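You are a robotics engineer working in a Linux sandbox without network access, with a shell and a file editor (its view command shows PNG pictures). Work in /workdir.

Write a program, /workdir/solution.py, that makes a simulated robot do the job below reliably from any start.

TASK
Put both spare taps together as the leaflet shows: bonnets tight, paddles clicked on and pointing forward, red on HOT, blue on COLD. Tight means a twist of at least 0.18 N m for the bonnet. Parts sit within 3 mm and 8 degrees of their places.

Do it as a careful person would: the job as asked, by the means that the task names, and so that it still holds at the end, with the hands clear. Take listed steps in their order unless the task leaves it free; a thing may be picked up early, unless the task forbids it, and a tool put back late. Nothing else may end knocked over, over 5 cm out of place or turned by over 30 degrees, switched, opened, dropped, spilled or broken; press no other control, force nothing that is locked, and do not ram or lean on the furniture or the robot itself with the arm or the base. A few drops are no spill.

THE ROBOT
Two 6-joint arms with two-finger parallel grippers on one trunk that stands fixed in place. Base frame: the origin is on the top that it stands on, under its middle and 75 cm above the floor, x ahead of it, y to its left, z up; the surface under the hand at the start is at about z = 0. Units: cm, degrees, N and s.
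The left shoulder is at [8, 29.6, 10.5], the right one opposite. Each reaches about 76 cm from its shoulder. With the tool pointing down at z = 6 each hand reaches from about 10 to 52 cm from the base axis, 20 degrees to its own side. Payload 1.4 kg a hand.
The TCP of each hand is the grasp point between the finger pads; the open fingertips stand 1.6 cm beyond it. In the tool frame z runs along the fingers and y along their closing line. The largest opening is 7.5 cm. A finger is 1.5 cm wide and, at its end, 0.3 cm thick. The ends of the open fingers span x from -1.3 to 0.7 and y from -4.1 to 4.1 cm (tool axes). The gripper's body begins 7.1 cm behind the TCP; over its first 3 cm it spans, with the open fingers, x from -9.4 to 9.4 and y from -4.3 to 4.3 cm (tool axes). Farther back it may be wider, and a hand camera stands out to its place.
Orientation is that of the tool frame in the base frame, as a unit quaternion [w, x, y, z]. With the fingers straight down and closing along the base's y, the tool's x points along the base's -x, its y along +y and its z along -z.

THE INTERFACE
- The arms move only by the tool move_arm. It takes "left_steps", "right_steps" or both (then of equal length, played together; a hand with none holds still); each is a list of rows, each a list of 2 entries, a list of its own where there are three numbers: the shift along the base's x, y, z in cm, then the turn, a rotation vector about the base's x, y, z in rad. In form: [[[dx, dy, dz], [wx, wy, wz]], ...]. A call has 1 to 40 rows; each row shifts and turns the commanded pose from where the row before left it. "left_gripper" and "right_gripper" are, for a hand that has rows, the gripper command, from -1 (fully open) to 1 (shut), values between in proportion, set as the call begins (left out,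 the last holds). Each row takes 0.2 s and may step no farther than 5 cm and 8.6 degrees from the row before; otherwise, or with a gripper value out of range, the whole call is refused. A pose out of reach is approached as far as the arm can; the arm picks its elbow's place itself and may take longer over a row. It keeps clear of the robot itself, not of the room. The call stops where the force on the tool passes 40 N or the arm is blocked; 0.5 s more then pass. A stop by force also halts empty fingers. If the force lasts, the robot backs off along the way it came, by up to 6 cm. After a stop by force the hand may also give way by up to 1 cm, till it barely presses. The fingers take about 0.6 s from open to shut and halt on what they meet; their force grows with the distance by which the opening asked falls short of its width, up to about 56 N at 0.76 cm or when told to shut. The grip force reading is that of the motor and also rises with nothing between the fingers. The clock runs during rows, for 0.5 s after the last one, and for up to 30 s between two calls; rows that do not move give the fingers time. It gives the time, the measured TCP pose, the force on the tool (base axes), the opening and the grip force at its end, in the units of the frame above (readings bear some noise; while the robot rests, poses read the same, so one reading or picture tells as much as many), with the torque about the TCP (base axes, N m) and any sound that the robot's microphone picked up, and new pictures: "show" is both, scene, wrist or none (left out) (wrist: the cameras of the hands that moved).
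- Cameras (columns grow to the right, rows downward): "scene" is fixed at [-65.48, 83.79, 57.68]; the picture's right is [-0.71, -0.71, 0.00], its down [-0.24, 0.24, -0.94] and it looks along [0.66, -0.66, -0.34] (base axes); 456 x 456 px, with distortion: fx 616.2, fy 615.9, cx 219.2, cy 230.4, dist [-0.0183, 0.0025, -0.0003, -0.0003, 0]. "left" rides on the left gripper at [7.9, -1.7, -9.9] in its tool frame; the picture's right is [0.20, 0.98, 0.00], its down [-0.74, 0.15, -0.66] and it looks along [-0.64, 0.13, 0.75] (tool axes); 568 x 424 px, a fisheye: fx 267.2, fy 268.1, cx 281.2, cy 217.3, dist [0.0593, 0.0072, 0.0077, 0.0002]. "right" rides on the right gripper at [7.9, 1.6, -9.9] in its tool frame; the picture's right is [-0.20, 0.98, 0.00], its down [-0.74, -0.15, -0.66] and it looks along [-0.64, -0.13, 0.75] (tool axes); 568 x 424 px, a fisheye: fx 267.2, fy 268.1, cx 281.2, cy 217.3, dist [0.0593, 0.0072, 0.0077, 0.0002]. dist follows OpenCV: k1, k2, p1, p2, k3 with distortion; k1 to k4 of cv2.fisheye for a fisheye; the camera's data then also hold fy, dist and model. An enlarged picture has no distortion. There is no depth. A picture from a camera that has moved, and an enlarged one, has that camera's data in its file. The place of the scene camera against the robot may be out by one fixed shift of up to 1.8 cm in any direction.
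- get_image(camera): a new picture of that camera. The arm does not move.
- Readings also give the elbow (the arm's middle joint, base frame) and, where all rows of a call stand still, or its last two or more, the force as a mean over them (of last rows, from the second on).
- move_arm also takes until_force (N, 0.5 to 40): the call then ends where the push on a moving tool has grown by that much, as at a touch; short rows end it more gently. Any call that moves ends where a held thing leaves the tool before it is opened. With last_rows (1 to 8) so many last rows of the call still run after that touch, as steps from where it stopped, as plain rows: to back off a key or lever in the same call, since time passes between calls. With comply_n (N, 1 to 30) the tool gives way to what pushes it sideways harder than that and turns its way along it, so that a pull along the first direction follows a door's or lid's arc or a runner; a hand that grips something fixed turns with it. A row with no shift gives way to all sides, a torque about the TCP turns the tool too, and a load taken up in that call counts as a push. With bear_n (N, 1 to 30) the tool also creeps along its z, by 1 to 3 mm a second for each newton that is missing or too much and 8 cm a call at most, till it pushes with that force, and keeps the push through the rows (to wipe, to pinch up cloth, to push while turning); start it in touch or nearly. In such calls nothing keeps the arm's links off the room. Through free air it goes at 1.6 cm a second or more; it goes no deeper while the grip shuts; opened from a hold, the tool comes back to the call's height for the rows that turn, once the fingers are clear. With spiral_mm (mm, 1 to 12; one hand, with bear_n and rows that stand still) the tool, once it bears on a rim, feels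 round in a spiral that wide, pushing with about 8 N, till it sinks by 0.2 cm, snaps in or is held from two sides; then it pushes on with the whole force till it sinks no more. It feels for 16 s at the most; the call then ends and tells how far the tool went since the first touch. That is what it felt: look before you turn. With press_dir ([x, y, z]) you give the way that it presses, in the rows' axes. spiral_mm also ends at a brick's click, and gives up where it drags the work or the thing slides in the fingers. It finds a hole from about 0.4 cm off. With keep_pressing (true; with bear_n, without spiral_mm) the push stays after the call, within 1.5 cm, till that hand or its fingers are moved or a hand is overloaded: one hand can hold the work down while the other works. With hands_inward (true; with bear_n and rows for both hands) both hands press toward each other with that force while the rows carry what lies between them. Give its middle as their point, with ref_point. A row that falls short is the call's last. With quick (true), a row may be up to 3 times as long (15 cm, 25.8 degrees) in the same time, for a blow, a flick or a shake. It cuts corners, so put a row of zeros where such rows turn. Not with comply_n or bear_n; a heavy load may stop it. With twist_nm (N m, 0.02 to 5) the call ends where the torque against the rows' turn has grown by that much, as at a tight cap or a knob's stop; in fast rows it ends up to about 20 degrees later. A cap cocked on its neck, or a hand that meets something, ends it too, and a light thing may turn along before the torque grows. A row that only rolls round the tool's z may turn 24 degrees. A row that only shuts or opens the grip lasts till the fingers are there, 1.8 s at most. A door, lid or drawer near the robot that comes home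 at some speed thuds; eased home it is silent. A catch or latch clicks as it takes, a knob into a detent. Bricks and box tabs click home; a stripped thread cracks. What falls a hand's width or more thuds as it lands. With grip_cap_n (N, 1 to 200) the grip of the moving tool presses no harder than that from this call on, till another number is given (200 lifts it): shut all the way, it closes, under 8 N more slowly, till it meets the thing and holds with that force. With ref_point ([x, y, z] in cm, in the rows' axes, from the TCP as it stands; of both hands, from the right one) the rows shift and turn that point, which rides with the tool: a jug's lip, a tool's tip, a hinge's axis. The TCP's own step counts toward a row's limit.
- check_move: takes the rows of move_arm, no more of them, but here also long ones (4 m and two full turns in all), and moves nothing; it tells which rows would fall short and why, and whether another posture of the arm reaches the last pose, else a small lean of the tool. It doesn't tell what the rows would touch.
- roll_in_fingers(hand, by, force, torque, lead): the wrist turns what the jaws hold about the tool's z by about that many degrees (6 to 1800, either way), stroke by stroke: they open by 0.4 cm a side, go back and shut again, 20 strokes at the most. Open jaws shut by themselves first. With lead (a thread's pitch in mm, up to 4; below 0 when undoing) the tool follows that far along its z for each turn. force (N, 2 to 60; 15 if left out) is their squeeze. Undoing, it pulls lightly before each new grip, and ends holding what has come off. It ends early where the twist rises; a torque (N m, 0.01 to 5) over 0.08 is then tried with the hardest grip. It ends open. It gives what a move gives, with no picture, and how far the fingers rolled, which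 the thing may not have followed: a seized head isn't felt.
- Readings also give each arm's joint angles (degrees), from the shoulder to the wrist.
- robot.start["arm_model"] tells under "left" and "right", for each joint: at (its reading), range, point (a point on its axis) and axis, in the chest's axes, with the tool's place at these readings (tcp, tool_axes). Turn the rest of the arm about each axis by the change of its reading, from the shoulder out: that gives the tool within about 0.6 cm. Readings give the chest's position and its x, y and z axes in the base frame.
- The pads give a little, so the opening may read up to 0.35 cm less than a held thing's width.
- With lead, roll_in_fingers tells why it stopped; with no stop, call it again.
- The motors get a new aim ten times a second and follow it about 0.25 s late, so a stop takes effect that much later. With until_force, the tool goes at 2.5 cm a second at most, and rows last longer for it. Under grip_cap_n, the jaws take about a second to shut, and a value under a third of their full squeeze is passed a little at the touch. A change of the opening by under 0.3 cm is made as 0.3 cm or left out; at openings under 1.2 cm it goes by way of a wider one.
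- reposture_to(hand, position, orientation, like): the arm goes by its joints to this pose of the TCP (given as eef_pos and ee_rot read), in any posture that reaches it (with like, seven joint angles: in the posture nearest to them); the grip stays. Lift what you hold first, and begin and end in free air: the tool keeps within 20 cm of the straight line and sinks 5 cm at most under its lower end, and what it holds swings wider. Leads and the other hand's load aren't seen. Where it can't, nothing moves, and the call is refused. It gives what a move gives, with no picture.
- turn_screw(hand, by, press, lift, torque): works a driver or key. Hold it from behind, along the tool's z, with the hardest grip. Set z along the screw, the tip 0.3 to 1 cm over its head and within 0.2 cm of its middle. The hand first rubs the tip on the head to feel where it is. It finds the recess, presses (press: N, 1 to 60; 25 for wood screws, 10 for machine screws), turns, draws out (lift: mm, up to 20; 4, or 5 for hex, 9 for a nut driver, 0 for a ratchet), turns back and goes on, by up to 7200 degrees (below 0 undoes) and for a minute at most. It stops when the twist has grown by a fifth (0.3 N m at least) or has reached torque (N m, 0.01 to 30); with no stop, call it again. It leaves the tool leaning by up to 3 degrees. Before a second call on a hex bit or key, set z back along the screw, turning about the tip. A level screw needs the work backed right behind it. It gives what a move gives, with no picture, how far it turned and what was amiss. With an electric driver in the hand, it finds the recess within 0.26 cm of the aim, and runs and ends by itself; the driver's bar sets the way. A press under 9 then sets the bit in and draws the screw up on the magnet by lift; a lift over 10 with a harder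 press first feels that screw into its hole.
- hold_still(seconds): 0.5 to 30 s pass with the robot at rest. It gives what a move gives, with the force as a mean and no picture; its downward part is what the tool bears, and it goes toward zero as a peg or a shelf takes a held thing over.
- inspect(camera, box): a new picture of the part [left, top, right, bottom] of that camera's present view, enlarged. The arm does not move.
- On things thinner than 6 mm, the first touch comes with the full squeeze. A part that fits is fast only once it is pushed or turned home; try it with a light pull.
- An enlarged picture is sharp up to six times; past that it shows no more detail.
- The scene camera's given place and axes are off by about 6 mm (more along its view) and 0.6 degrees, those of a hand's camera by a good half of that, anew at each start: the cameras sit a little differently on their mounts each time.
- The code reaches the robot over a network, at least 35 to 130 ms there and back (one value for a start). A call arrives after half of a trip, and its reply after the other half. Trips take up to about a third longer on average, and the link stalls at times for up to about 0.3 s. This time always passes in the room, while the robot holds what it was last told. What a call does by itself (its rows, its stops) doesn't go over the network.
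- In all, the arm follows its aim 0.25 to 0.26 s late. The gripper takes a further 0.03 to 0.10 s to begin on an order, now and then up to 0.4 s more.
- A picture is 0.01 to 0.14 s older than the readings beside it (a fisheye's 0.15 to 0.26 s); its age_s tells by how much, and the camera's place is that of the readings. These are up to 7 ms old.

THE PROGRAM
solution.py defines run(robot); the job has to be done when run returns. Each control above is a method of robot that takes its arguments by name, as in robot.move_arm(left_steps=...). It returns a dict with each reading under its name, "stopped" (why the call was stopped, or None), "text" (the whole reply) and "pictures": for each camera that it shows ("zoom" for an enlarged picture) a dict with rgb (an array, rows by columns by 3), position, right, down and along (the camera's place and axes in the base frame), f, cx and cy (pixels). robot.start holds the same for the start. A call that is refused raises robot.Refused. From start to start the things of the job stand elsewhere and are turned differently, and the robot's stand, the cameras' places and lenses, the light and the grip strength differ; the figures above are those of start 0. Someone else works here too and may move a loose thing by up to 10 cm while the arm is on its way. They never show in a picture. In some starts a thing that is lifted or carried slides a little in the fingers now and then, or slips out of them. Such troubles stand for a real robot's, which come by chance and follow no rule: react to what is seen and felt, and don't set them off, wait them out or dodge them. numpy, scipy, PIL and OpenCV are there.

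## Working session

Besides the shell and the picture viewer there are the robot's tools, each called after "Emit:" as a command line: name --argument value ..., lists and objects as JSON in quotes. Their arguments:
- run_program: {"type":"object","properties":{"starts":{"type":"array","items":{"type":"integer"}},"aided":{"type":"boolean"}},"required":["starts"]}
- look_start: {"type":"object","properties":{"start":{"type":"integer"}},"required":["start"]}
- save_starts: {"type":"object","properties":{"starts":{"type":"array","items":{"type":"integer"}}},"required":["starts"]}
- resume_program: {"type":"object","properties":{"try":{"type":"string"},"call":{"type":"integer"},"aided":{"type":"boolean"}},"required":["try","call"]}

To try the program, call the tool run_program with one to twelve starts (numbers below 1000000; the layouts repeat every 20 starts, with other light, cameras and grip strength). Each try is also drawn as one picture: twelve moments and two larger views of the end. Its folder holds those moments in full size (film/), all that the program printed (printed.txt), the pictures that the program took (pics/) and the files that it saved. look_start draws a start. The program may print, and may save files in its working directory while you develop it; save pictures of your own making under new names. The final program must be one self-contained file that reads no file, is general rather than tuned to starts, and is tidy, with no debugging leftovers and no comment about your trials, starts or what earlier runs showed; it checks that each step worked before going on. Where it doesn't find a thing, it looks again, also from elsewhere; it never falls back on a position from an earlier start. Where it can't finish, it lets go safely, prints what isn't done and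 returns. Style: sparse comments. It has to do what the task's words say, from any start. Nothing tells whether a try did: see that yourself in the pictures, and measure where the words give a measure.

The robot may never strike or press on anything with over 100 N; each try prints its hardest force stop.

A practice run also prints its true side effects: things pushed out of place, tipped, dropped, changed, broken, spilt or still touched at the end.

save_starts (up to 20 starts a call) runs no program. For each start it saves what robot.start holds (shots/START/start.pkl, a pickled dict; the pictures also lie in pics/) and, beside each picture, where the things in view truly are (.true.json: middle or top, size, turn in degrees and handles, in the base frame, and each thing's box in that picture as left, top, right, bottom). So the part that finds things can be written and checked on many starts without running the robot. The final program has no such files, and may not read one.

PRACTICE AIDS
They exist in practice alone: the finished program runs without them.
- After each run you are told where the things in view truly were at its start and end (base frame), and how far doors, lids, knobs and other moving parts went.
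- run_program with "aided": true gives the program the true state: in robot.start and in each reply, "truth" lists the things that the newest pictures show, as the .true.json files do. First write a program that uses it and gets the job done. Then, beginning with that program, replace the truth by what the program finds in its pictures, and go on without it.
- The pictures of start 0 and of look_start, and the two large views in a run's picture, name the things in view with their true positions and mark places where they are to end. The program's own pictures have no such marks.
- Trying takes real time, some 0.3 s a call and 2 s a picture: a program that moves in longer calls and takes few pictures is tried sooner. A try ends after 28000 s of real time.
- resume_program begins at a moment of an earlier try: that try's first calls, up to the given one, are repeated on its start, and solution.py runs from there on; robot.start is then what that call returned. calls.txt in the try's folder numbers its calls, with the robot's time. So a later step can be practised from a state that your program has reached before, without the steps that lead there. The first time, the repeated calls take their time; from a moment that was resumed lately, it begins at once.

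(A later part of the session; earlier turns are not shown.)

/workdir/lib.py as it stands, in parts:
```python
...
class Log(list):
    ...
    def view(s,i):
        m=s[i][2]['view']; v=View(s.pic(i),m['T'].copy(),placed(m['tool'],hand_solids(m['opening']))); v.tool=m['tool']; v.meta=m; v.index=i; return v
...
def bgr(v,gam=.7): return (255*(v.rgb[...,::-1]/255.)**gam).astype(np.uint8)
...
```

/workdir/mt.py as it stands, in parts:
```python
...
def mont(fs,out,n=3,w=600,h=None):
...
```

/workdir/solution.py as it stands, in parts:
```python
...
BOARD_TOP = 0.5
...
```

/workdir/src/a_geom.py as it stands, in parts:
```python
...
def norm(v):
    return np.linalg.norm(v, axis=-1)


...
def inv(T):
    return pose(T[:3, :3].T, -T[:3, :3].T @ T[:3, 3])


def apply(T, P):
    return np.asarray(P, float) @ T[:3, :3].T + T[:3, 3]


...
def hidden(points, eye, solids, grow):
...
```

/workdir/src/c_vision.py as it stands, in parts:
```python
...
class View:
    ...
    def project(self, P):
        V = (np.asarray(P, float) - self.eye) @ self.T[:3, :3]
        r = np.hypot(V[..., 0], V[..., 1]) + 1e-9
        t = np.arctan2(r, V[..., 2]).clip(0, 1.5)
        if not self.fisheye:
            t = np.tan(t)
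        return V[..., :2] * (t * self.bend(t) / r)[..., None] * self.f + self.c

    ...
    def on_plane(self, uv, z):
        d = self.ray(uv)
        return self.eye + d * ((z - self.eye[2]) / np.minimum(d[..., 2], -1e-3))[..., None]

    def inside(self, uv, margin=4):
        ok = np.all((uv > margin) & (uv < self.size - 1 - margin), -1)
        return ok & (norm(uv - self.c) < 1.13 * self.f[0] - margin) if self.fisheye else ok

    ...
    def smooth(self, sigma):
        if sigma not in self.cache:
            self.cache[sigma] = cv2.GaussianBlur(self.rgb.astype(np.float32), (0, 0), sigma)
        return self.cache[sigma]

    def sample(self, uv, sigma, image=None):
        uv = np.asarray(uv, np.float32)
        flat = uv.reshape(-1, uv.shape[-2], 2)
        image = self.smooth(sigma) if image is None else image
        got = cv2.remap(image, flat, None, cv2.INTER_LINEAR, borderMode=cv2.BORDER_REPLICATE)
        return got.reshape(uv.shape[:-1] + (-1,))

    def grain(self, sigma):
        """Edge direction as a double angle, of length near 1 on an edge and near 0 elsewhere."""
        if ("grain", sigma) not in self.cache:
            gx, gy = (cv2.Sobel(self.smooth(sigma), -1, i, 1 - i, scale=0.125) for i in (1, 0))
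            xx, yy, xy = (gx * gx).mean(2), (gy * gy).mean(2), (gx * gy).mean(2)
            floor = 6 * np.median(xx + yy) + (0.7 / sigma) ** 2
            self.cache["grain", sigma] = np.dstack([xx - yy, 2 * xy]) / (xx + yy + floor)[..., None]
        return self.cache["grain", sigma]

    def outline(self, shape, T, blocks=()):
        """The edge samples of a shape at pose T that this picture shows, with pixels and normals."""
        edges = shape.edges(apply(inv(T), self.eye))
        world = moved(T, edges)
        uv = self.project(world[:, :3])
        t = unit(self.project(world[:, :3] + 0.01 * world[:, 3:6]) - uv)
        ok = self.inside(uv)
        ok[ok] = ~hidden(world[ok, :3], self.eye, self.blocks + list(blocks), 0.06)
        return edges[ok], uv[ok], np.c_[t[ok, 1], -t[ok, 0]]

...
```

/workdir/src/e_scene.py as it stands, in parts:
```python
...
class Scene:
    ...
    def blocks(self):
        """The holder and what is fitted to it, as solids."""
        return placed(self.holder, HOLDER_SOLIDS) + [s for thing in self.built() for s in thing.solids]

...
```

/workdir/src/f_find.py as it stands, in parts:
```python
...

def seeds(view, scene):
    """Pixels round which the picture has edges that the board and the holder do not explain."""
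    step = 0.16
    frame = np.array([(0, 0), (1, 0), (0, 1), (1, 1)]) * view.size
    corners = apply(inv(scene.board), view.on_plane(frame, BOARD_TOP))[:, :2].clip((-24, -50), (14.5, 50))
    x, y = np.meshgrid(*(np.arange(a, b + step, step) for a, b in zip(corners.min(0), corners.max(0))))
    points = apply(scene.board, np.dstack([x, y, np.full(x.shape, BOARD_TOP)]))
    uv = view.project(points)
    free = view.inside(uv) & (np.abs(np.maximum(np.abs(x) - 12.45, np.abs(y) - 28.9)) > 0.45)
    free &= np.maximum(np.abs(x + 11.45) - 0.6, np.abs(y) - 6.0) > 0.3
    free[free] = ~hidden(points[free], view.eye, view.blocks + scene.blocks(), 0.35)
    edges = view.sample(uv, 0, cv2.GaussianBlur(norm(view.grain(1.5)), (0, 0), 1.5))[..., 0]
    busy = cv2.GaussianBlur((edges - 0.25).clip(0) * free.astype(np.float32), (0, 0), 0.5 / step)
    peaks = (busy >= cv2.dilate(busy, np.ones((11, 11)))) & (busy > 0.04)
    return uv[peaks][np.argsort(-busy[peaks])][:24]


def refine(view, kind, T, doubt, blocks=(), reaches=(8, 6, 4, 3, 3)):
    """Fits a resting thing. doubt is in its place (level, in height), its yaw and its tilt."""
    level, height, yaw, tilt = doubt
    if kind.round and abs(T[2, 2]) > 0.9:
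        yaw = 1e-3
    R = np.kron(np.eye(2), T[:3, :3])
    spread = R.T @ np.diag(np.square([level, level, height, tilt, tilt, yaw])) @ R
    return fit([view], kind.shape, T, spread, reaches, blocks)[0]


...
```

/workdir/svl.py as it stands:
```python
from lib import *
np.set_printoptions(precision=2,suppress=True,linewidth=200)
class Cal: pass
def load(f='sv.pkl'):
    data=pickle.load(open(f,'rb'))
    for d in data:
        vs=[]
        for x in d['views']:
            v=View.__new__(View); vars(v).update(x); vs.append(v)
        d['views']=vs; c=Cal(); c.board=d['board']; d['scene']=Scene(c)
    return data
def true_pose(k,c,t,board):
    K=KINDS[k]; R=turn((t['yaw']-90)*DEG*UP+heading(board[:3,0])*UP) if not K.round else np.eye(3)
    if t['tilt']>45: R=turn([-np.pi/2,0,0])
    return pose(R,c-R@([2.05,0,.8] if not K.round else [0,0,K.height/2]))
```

View /workdir/v/a.png

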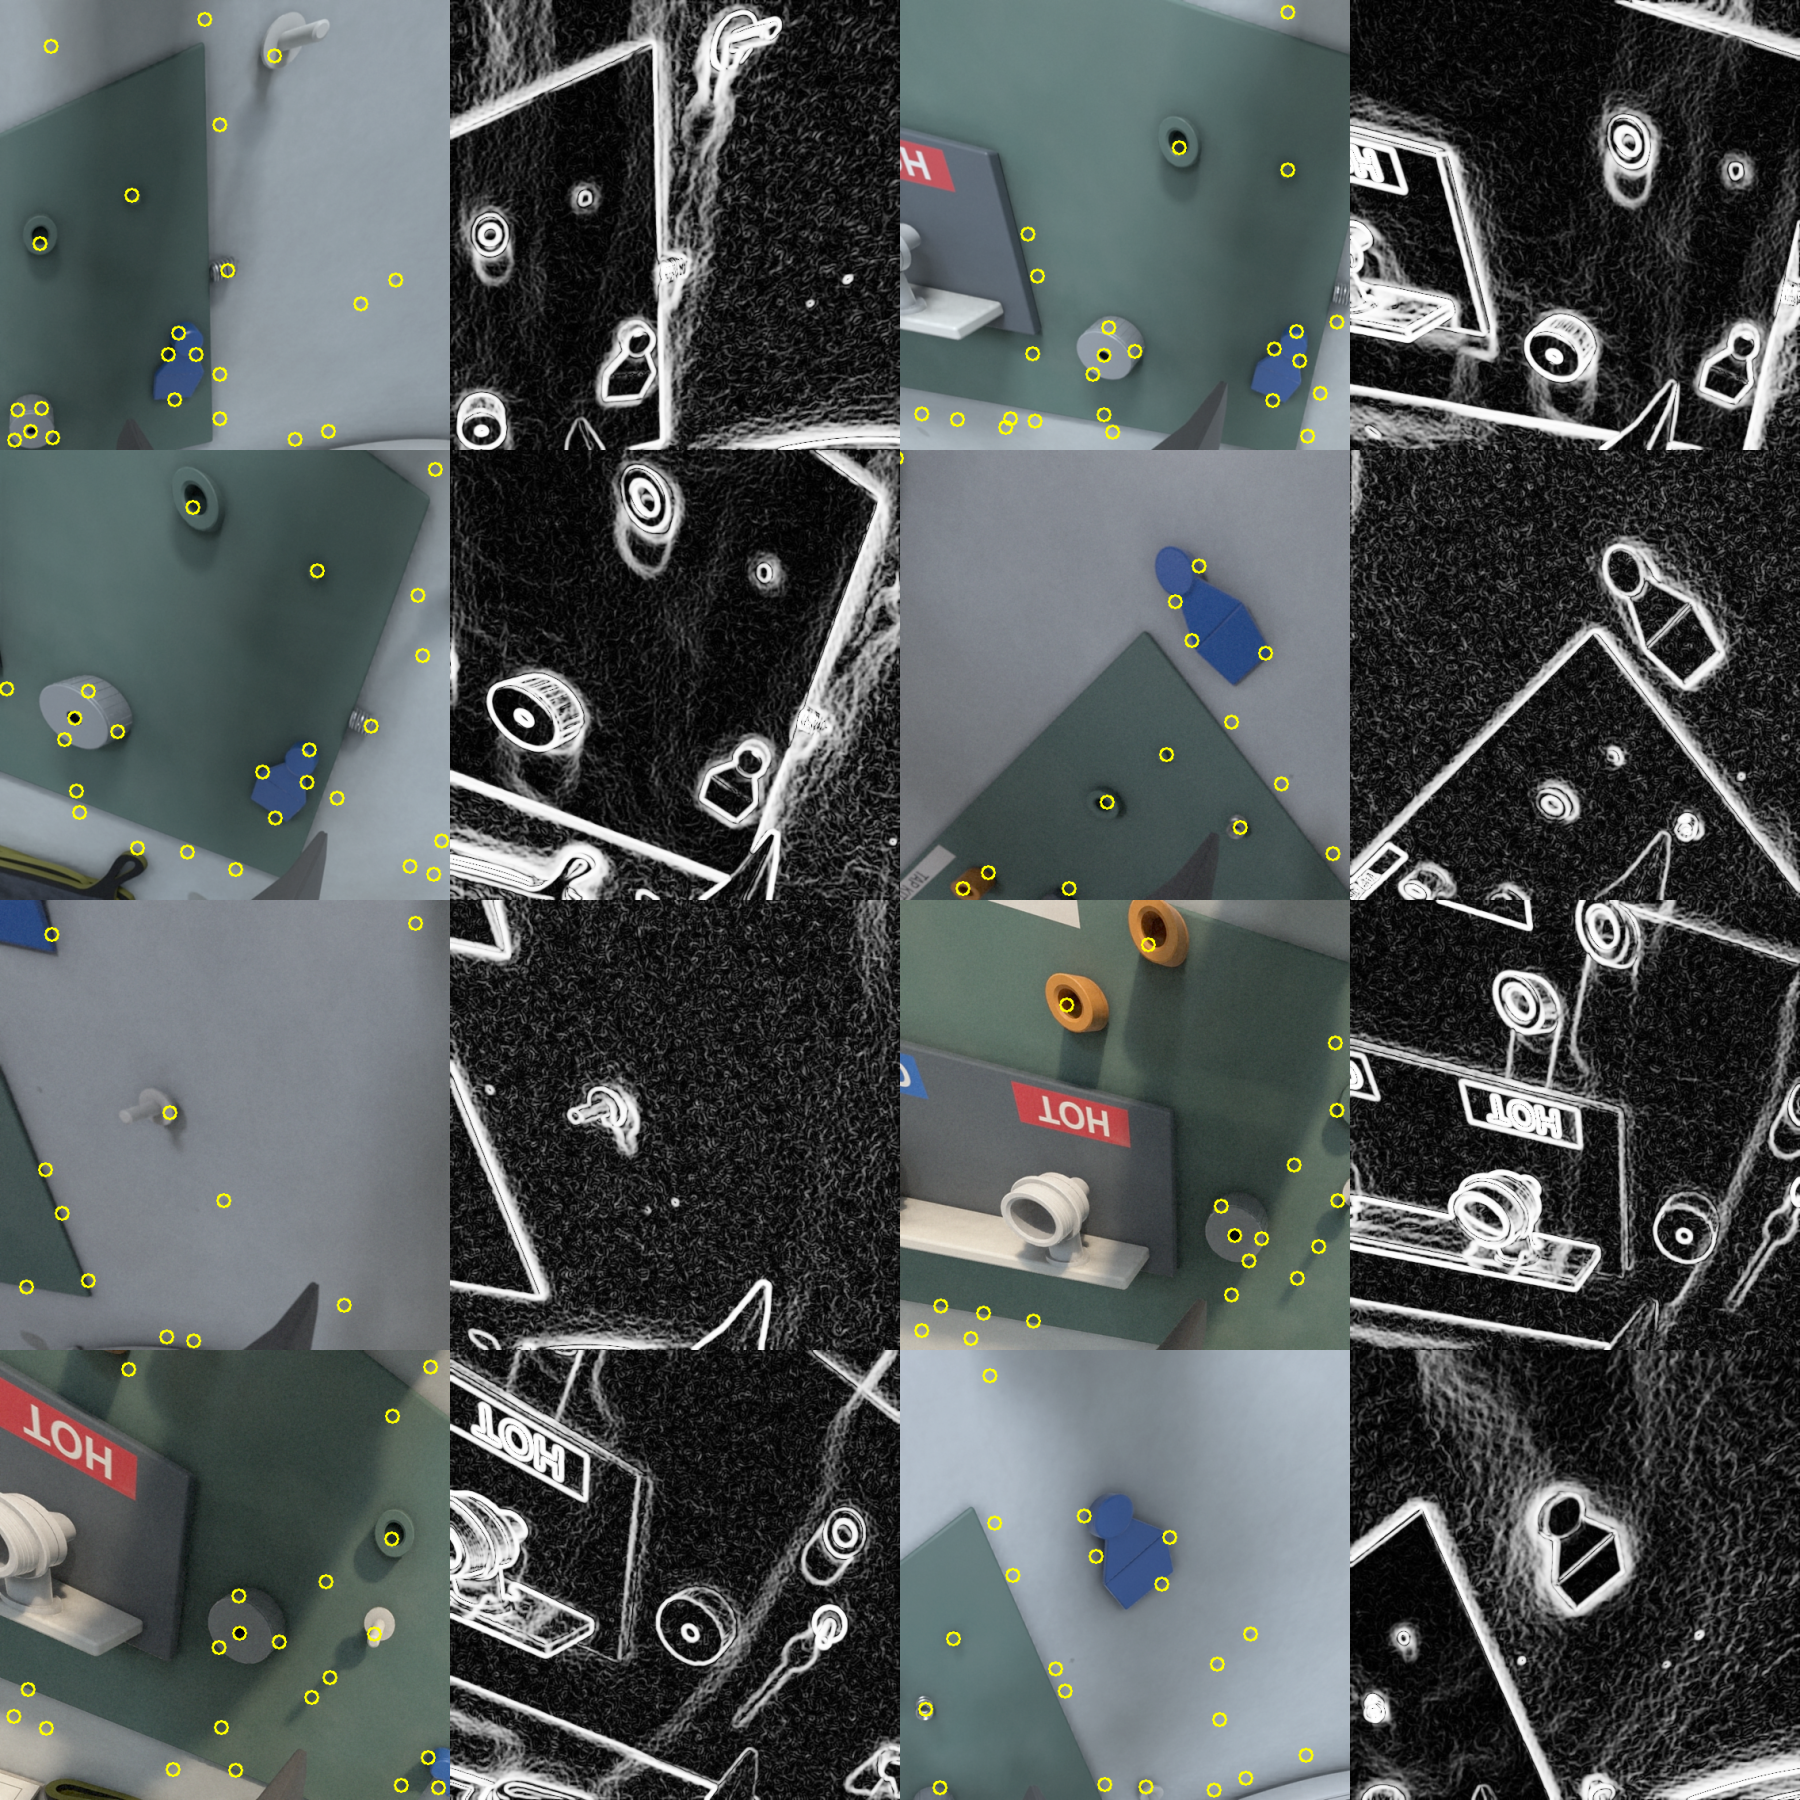

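```bash
cd /workdir; python3 - <<'E'
s=open('src/c_vision.py').read()
old=s[s.index('    def grain('):s.index('    def outline(')]
s=s.replace(old,'''    def grain(self, sigma, sharp=False):
        """Edge direction as a double angle, of length near 1 on an edge and near 0 elsewhere."""
        if (sigma, sharp) not in self.cache:
            image = self.smooth(sigma) - self.smooth(2.5 * sigma) if sharp else self.smooth(sigma)
            gx, gy = (cv2.Sobel(image, -1, i, 1 - i, scale=0.125) for i in (1, 0))
            xx, yy, xy = (gx * gx).mean(2), (gy * gy).mean(2), (gx * gy).mean(2)
            floor = (12 if sharp else 6) * np.median(xx + yy) + (0.7 / sigma) ** 2
            self.cache[sigma, sharp] = np.dstack([xx - yy, 2 * xy]) / (xx + yy + floor)[..., None]
        return self.cache[sigma, sharp]

''')
open('src/c_vision.py','w').write(s)
s=open('src/f_find.py').read()
old=s[s.index('def seeds('):s.index('def refine(')]
s=s.replace(old,'''def seeds(view, scene):
    """Pixels round which sharp edges run all ways that the board and the holder do not explain, and how many."""
    step = 0.16
    frame = np.array([(0, 0), (1, 0), (0, 1), (1, 1)]) * view.size
    corners = apply(inv(scene.board), view.on_plane(frame, BOARD_TOP))[:, :2].clip((-24, -50), (14.5, 50))
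    x, y = np.meshgrid(*(np.arange(a, b + step, step) for a, b in zip(corners.min(0), corners.max(0))))
    points = apply(scene.board, np.dstack([x, y, np.full(x.shape, BOARD_TOP)]))
    uv = view.project(points)
    free = view.inside(uv) & (np.maximum(np.abs(x + 11.45) - 0.6, np.abs(y) - 6.0) > 0.3)
    free &= np.abs(np.maximum(np.abs(x) - 12.45, np.abs(y) - 28.9)) > 0.25
    free[free] = ~hidden(points[free], view.eye, view.blocks + scene.blocks(), 0.35)
    grain = view.grain(1.5, sharp=True)
    edges = view.sample(uv, 0, cv2.GaussianBlur(np.dstack([grain, norm(grain)]) * norm(grain)[..., None], (0, 0), 1.5))
    edges = cv2.GaussianBlur(edges * free[..., None], (0, 0), 0.55 / step)
    busy = edges[..., 2] - norm(edges[..., :2])
    peaks = (busy >= cv2.dilate(busy, np.ones((11, 11)))) & (busy > 0.02)
    return sorted(zip(busy[peaks], map(tuple, uv[peaks])), reverse=True)[:20]


''')
open('src/f_find.py','w').write(s)
E
cat > t15.py <<'E'
from svl import *
D=load(); ims=[]
for di,vi in ((0,1),(0,2),(0,4),(3,1),(3,3),(4,2),(4,3),(1,3),(1,2),(2,2),(3,6),(5,3)):
    d=D[di]; v=d['views'][vi]; im=bgr(v)
    for b,p in seeds(v,d['scene']): p=np.array(p).astype(int); cv2.circle(im,tuple(p),4,(0,255,255),2); cv2.putText(im,f"{b*100:.0f}",tuple(p+8),0,.7,(0,255,255),2)
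    ims+= [im]
mont(ims,'v/a.png',4,450)
E
rm -f v/a.png; timeout 200 python3 t15.py
```

```text
(no output)
```

```bash
cd /workdir && ls && wc -l src/*.py && cat src/a_geom.py src/b_shapes.py
```

```text
base0.py
build.py
dev.py
exp
fake.py
lay.py
lib.py
mf.py
mt.py
old
pics
runs
sh.py
shots
shz.py
solution.py
src
start0
survey.py
sv.pkl
svl.py
t10.py
t11.py
t12.py
t13.py
t14.py
t15.py
t3.py
t4.py
t5.py
t6.py
t7.py
t8.py
t9.py
tools.py
v
  136 src/a_geom.py
  120 src/b_shapes.py
  215 src/c_vision.py
  308 src/d_arm.py
  141 src/e_scene.py
   91 src/f_find.py
   52 src/g_plan.py
  116 src/h_job.py
 1179 total
"""Puts the two spare taps together: cups, stems, springs, bonnets, paddles. Units: cm, N, rad."""
import functools
import itertools

import cv2
import numpy as np
from scipy.spatial import ConvexHull
from scipy.spatial.transform import Rotation

DEG = np.pi / 180
UP = np.array([0.0, 0.0, 1.0])
DOWN = np.diag([-1.0, 1.0, -1.0])
SIDE = {"left": 1, "right": -1}


class Trouble(Exception):
    """A step did not work; it may be tried again."""


# ---------------------------------------------------------------- geometry

def norm(v):
    return np.linalg.norm(v, axis=-1)


def unit(v):
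    v = np.asarray(v, float)
    return v / np.maximum(norm(v), 1e-12)[..., None]


def wrap(a):
    return (a + np.pi) % (2 * np.pi) - np.pi


def turn(w):
    return cv2.Rodrigues(np.array(w, float))[0]


def rotvec(R):
    return Rotation.from_matrix(R).as_rotvec()


def pose(R=None, p=(0, 0, 0)):
    T = np.eye(4)
    if R is not None:
        T[:3, :3] = R
    T[:3, 3] = p
    return T


def inv(T):
    return pose(T[:3, :3].T, -T[:3, :3].T @ T[:3, 3])


def apply(T, P):
    return np.asarray(P, float) @ T[:3, :3].T + T[:3, 3]


def shifted(T, d):
    return pose(T[:3, :3], T[:3, 3] + d)


def nudged(T, x):
    return T @ pose(turn(x[3:]), x[:3])


def gap(A, B):
    """The x for which nudged(A, x) is B."""
    D = inv(A) @ B
    return np.r_[D[:3, 3], rotvec(D[:3, :3])]


def between(start, goal):
    """Poses along the straight way to a goal."""
    d, w = goal[:3, 3] - start[:3, 3], rotvec(goal[:3, :3] @ start[:3, :3].T)
    n = int(max(norm(d) / 1.5, norm(w) / (6 * DEG))) + 1
    return [pose(turn(w * t) @ start[:3, :3], start[:3, 3] + d * t) for t in np.arange(1, n + 1) / n]


def heading(v):
    return np.arctan2(v[1], v[0])


def angle(a, b):
    return np.arccos(np.clip(unit(a) @ unit(b), -1, 1))


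def align(a, b):
    """The smallest rotation that takes direction a to b."""
    return turn(unit(np.cross(a, b)) * angle(a, b))


def hull(points):
    """A convex solid as rows of face planes."""
    return np.unique(np.round(ConvexHull(points).equations, 6), axis=0)


def box(x0, x1, y0, y1, z0, z1):
    return hull(list(itertools.product((x0, x1), (y0, y1), (z0, z1))))


def cylinder(r, z0, z1, x=0.0, y=0.0):
    a = np.arange(20) * np.pi / 10
    wall = np.c_[np.cos(a), np.sin(a), 0 * a, -r * 0.99 - x * np.cos(a) - y * np.sin(a)]
    return np.vstack([wall, [0, 0, 1, -z1], [0, 0, -1, z0]])


def placed(T, solids):
    back = inv(T)
    return [s @ back for s in solids]


def clearance(points, solids):
    return min(((points @ s[:, :3].T + s[:, 3]).max(1).min() for s in solids), default=99.0)


def crossings(points, eye, solids, grow):
    """For each solid, grown by a margin, which points have it between them and the eye."""
    planes, firsts = np.vstack(solids), np.cumsum([0] + [len(s) for s in solids[:-1]])
    a = planes[:, :3] @ points.T + planes[:, 3:] - grow
    b = (planes[:, :3] @ eye + planes[:, 3] - grow)[:, None]
    t = a / np.where(np.abs(a - b) < 1e-9, 1e-9, a - b)
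    enter, leave = np.where(b <= a, t, 0).clip(0), np.where(b > a, t, 1).clip(None, 1)
    if len(solids) == 1:
        return (enter.max(0) < leave.min(0))[None]
    return np.maximum.reduceat(enter, firsts) < np.minimum.reduceat(leave, firsts)


def hidden(points, eye, solids, grow):
    out = np.zeros(len(points), bool)
    if len(solids) > 3 and len(points):
        middle = points.mean(0)
        solids = itertools.compress(solids, crossings(middle[None], eye, solids, grow + norm(points - middle).max())[:, 0])
    for solid in solids:
        out |= crossings(points, eye, [solid], grow)[0]
    return out

# ---------------------------------------------------------------- shapes
# An edge sample is a row of point, tangent and kind. The side that is lighter, redder or bluer
# lies to the left of the tangent. A TEXTURE sample has a sure direction but no sure place.

LIGHT, RED, BLUE, ANY, TEXTURE = range(5)


def line(a, b, n, kind=ANY):
    a, b = np.array(a, float), np.array(b, float)
    t = 0.04 + 0.92 * (np.arange(n) + 0.5) / n
    return np.c_[a + t[:, None] * (b - a), np.tile(unit(b - a), (n, 1)), np.full(n, kind)]


def chain(corners, step, kind=ANY):
    corners = np.array(corners, float)
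    return np.vstack([line(a, b, int(norm(b - a) / step) + 1, kind) for a, b in zip(corners, corners[1:])])


def rectangle(x0, x1, y0, y1, z, step, kind):
    return chain([(x0, y0, z), (x1, y0, z), (x1, y1, z), (x0, y1, z), (x0, y0, z)], step, kind)


def ring(r, z, step=0.12, kind=ANY, way=1):
    n = int(2 * np.pi * r / step)
    a = np.arange(n) * 2 * np.pi / n
    c, s = np.cos(a), np.sin(a)
    return np.c_[r * c, r * s, z + 0 * a, -way * s, way * c, 0 * a, np.full(n, kind)]


def moved(T, edges):
    return np.c_[apply(T, edges[:, :3]), edges[:, 3:6] @ T[:3, :3].T, edges[:, 6]]


class Shape:
    """Fixed edges, round walls (radius, foot, top) about z, and further solids."""

    def __init__(self, edges, walls=(), solids=()):
        self.fixed = np.vstack(edges)
        self.walls = walls
        self.solids = [cylinder(*w) for w in walls] + list(solids)

    def edges(self, eye):
        found = [self.fixed]
        far = np.hypot(eye[0], eye[1])
        for r, z0, z1 in self.walls:
            if far > 1.5 * r:
                for a in heading(eye) + np.array([1, -1]) * np.arccos(r / far):
                    x, y = r * np.cos(a), r * np.sin(a)
                    found.append(chain([(x, y, z0), (x, y, z1)], 0.12))
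        found = np.vstack(found)
        return found[~hidden(found[:, :3], eye, self.solids, -0.025)]


def round_shape(rings, walls):
    return Shape([ring(*r) for r in rings], walls)


BOARD_TOP = 0.5
RIM = 7.12
TAPS = {"HOT": np.array([-0.215, 5.0, 0]), "COLD": np.array([-0.215, -5.0, 0])}
HOLDER_SOLIDS = [box(-5, 5, -10, 10, 0, 1.7), box(2.9, 3.8, -8.5, 8.5, 0, 5.85)] + [
    solid for x, y, _ in TAPS.values()
    for solid in (cylinder(1.35, 4.2, RIM, x, y), cylinder(1.65, 5.75, 6.05, x, y),
                  cylinder(0.55, 2.6, 4.2, x, y), box(x, 3, y - 0.7, y + 0.7, 4.2, 5.6))]
LABELS = np.vstack([rectangle(-4.586, -2.757, 2.188, 7.802, 1.66, 0.35, RED),
                    rectangle(-4.586, -2.757, -7.802, -2.188, 1.66, 0.35, BLUE),
                    line((3.737, -8, 5.8), (3.737, 8, 5.8), 30, LIGHT)])
BOARD = np.vstack([rectangle(-12.45, 12.45, 28.885, -28.885, BOARD_TOP, 0.9, LIGHT),
                   rectangle(-12.067, -10.844, -6.023, 6.023, BOARD_TOP, 0.6, LIGHT)])
BORE = ring(0.992, 7.046, 0.2, LIGHT, -1)

FINGER = np.array([(0.70, 0.30, 1.35), (0.74, 0.757, -1.31), (0.78, 2.22, -4.85),
                   (0.65, 0.0, 1.45), (-0.58, -0.035, 1.26), (-4.31, 0.15, -3.06)])
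FINGER_PARTS = [
    [(0.66, 0, 1.55), (0.68, 0.28, 1.55), (-0.56, 0, 1.55), (-0.56, 0.28, 1.55),
     (0.74, 0.03, -1.3), (0.74, 0.76, -1.3), (-2.85, 0.08, -1.3), (-2.85, 0.6, -1.3)],
    [(0.74, 0.03, -1.3), (0.74, 0.76, -1.3), (-2.85, 0.08, -1.3), (-2.85, 0.6, -1.3),
     (0.78, 0.2, -4.85), (0.78, 2.22, -4.85), (-6.2, 0.2, -4.85), (-6.2, 1.2, -4.85)],
    [(0.8, 0.2, -4.85), (0.8, 2.3, -4.85), (-6.2, 0.2, -4.0), (-9.4, 0.2, -4.85), (-9.4, 0.8, -4.85),
     (0.8, 0.2, -7.1), (0.8, 2.3, -7.1), (-9.4, 0.2, -6), (-9.4, 0.8, -6)]]
FINGER_SOLIDS = {s: [hull(np.array(p) * [1, s, 1]) for p in FINGER_PARTS] for s in (1, -1)}
PALM = box(-9.4, 1.1, -4.5, 4.5, -10, -5.8)


def hand_solids(opening):
    return [PALM] + [solid for s in (1, -1) for solid in placed(pose(p=(0, s * opening / 2, 0)), FINGER_SOLIDS[s])]


def finger_outline(opening):
    """The outline of the open fingers as the hand's own camera sees it."""
    found = []
    for s in (1, -1):
        tip, kink, root, pad, heel, back = (FINGER + [0, opening / 2, 0]) * [1, s, 1]
        for corners in ((tip, kink, root), (back, heel, pad)):
            found.append(chain(corners[::s], 0.12, LIGHT))
        found.append(line(*[pad + [0, s * 0.02, 0], pad + [0, s * 0.08, 0]][::s], 4, LIGHT))
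    return Shape(found)


def paddle_shape():
    top = np.array([(0.6, -0.6, 1.38), (2.6, -1.7, 1.0), (4.99, -1.385, 0.43),
                    (4.99, 1.385, 0.43), (2.6, 1.7, 1.0), (0.6, 0.6, 1.38)])
    low = top - 0.37 * UP
    edges = [ring(0.9, 0.108), ring(0.9, 1.5), ring(0.8, 1.6), chain(top, 0.14), chain(low, 0.14), chain(top[[1, 4]], 0.2)]
    return Shape(edges, [(0.9, 0.108, 1.5)], [hull(np.vstack([top[i], low[i]])) for i in ([0, 1, 4, 5], [1, 2, 3, 4])])


CUP = round_shape([(0.955, 0.143), (0.955, 0.54), (0.955, 1.907), (0.905, 1.966), (0.62, 1.966), (0.497, 1.84)],
                  [(0.955, 0.143, 1.84)])
STEM = round_shape([(0.85, 1.09), (0.85, 1.337), (0.3, 4.29), (0.2, 4.395), (0.46, 0.03)],
                   [(0.85, 1.09, 1.337), (0.3, 1.337, 4.29), (0.46, 0.03, 1.09)])
SPRING = round_shape([(0.595, 0.128), (0.595, 1.35), (0.5, 1.4)] + [(0.595, z, 0.12, TEXTURE) for z in (0.43, 0.74, 1.05)],
                     [(0.595, 0.128, 1.35)])
BONNET = round_shape([(1.38, 0.02), (1.69, 0.02), (1.695, 2.55), (1.645, 2.61), (0.373, 2.575)], [(1.69, 0.02, 2.55)])
PADDLE = paddle_shape()
TAP = round_shape([(0.991, 7.0), (1.114, RIM), (1.296, RIM), (1.348, 7.07), (1.544, 5.926), (1.597, 5.876),
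                   (1.597, 5.675), (1.346, 4.234)], [(1.348, 5.926, 7.0), (1.597, 5.675, 5.876), (1.346, 4.234, 5.675)])
SOCKET = round_shape([(1.0, 0.0), (1.0, 0.83), (0.93, 0.9), (0.6, 0.9), (0.5, 0.8)], [(1.0, 0.0, 0.83)])
PEG = round_shape([(0.3, 0.0), (0.3, 0.8)], [(0.3, 0.0, 0.8)])
```

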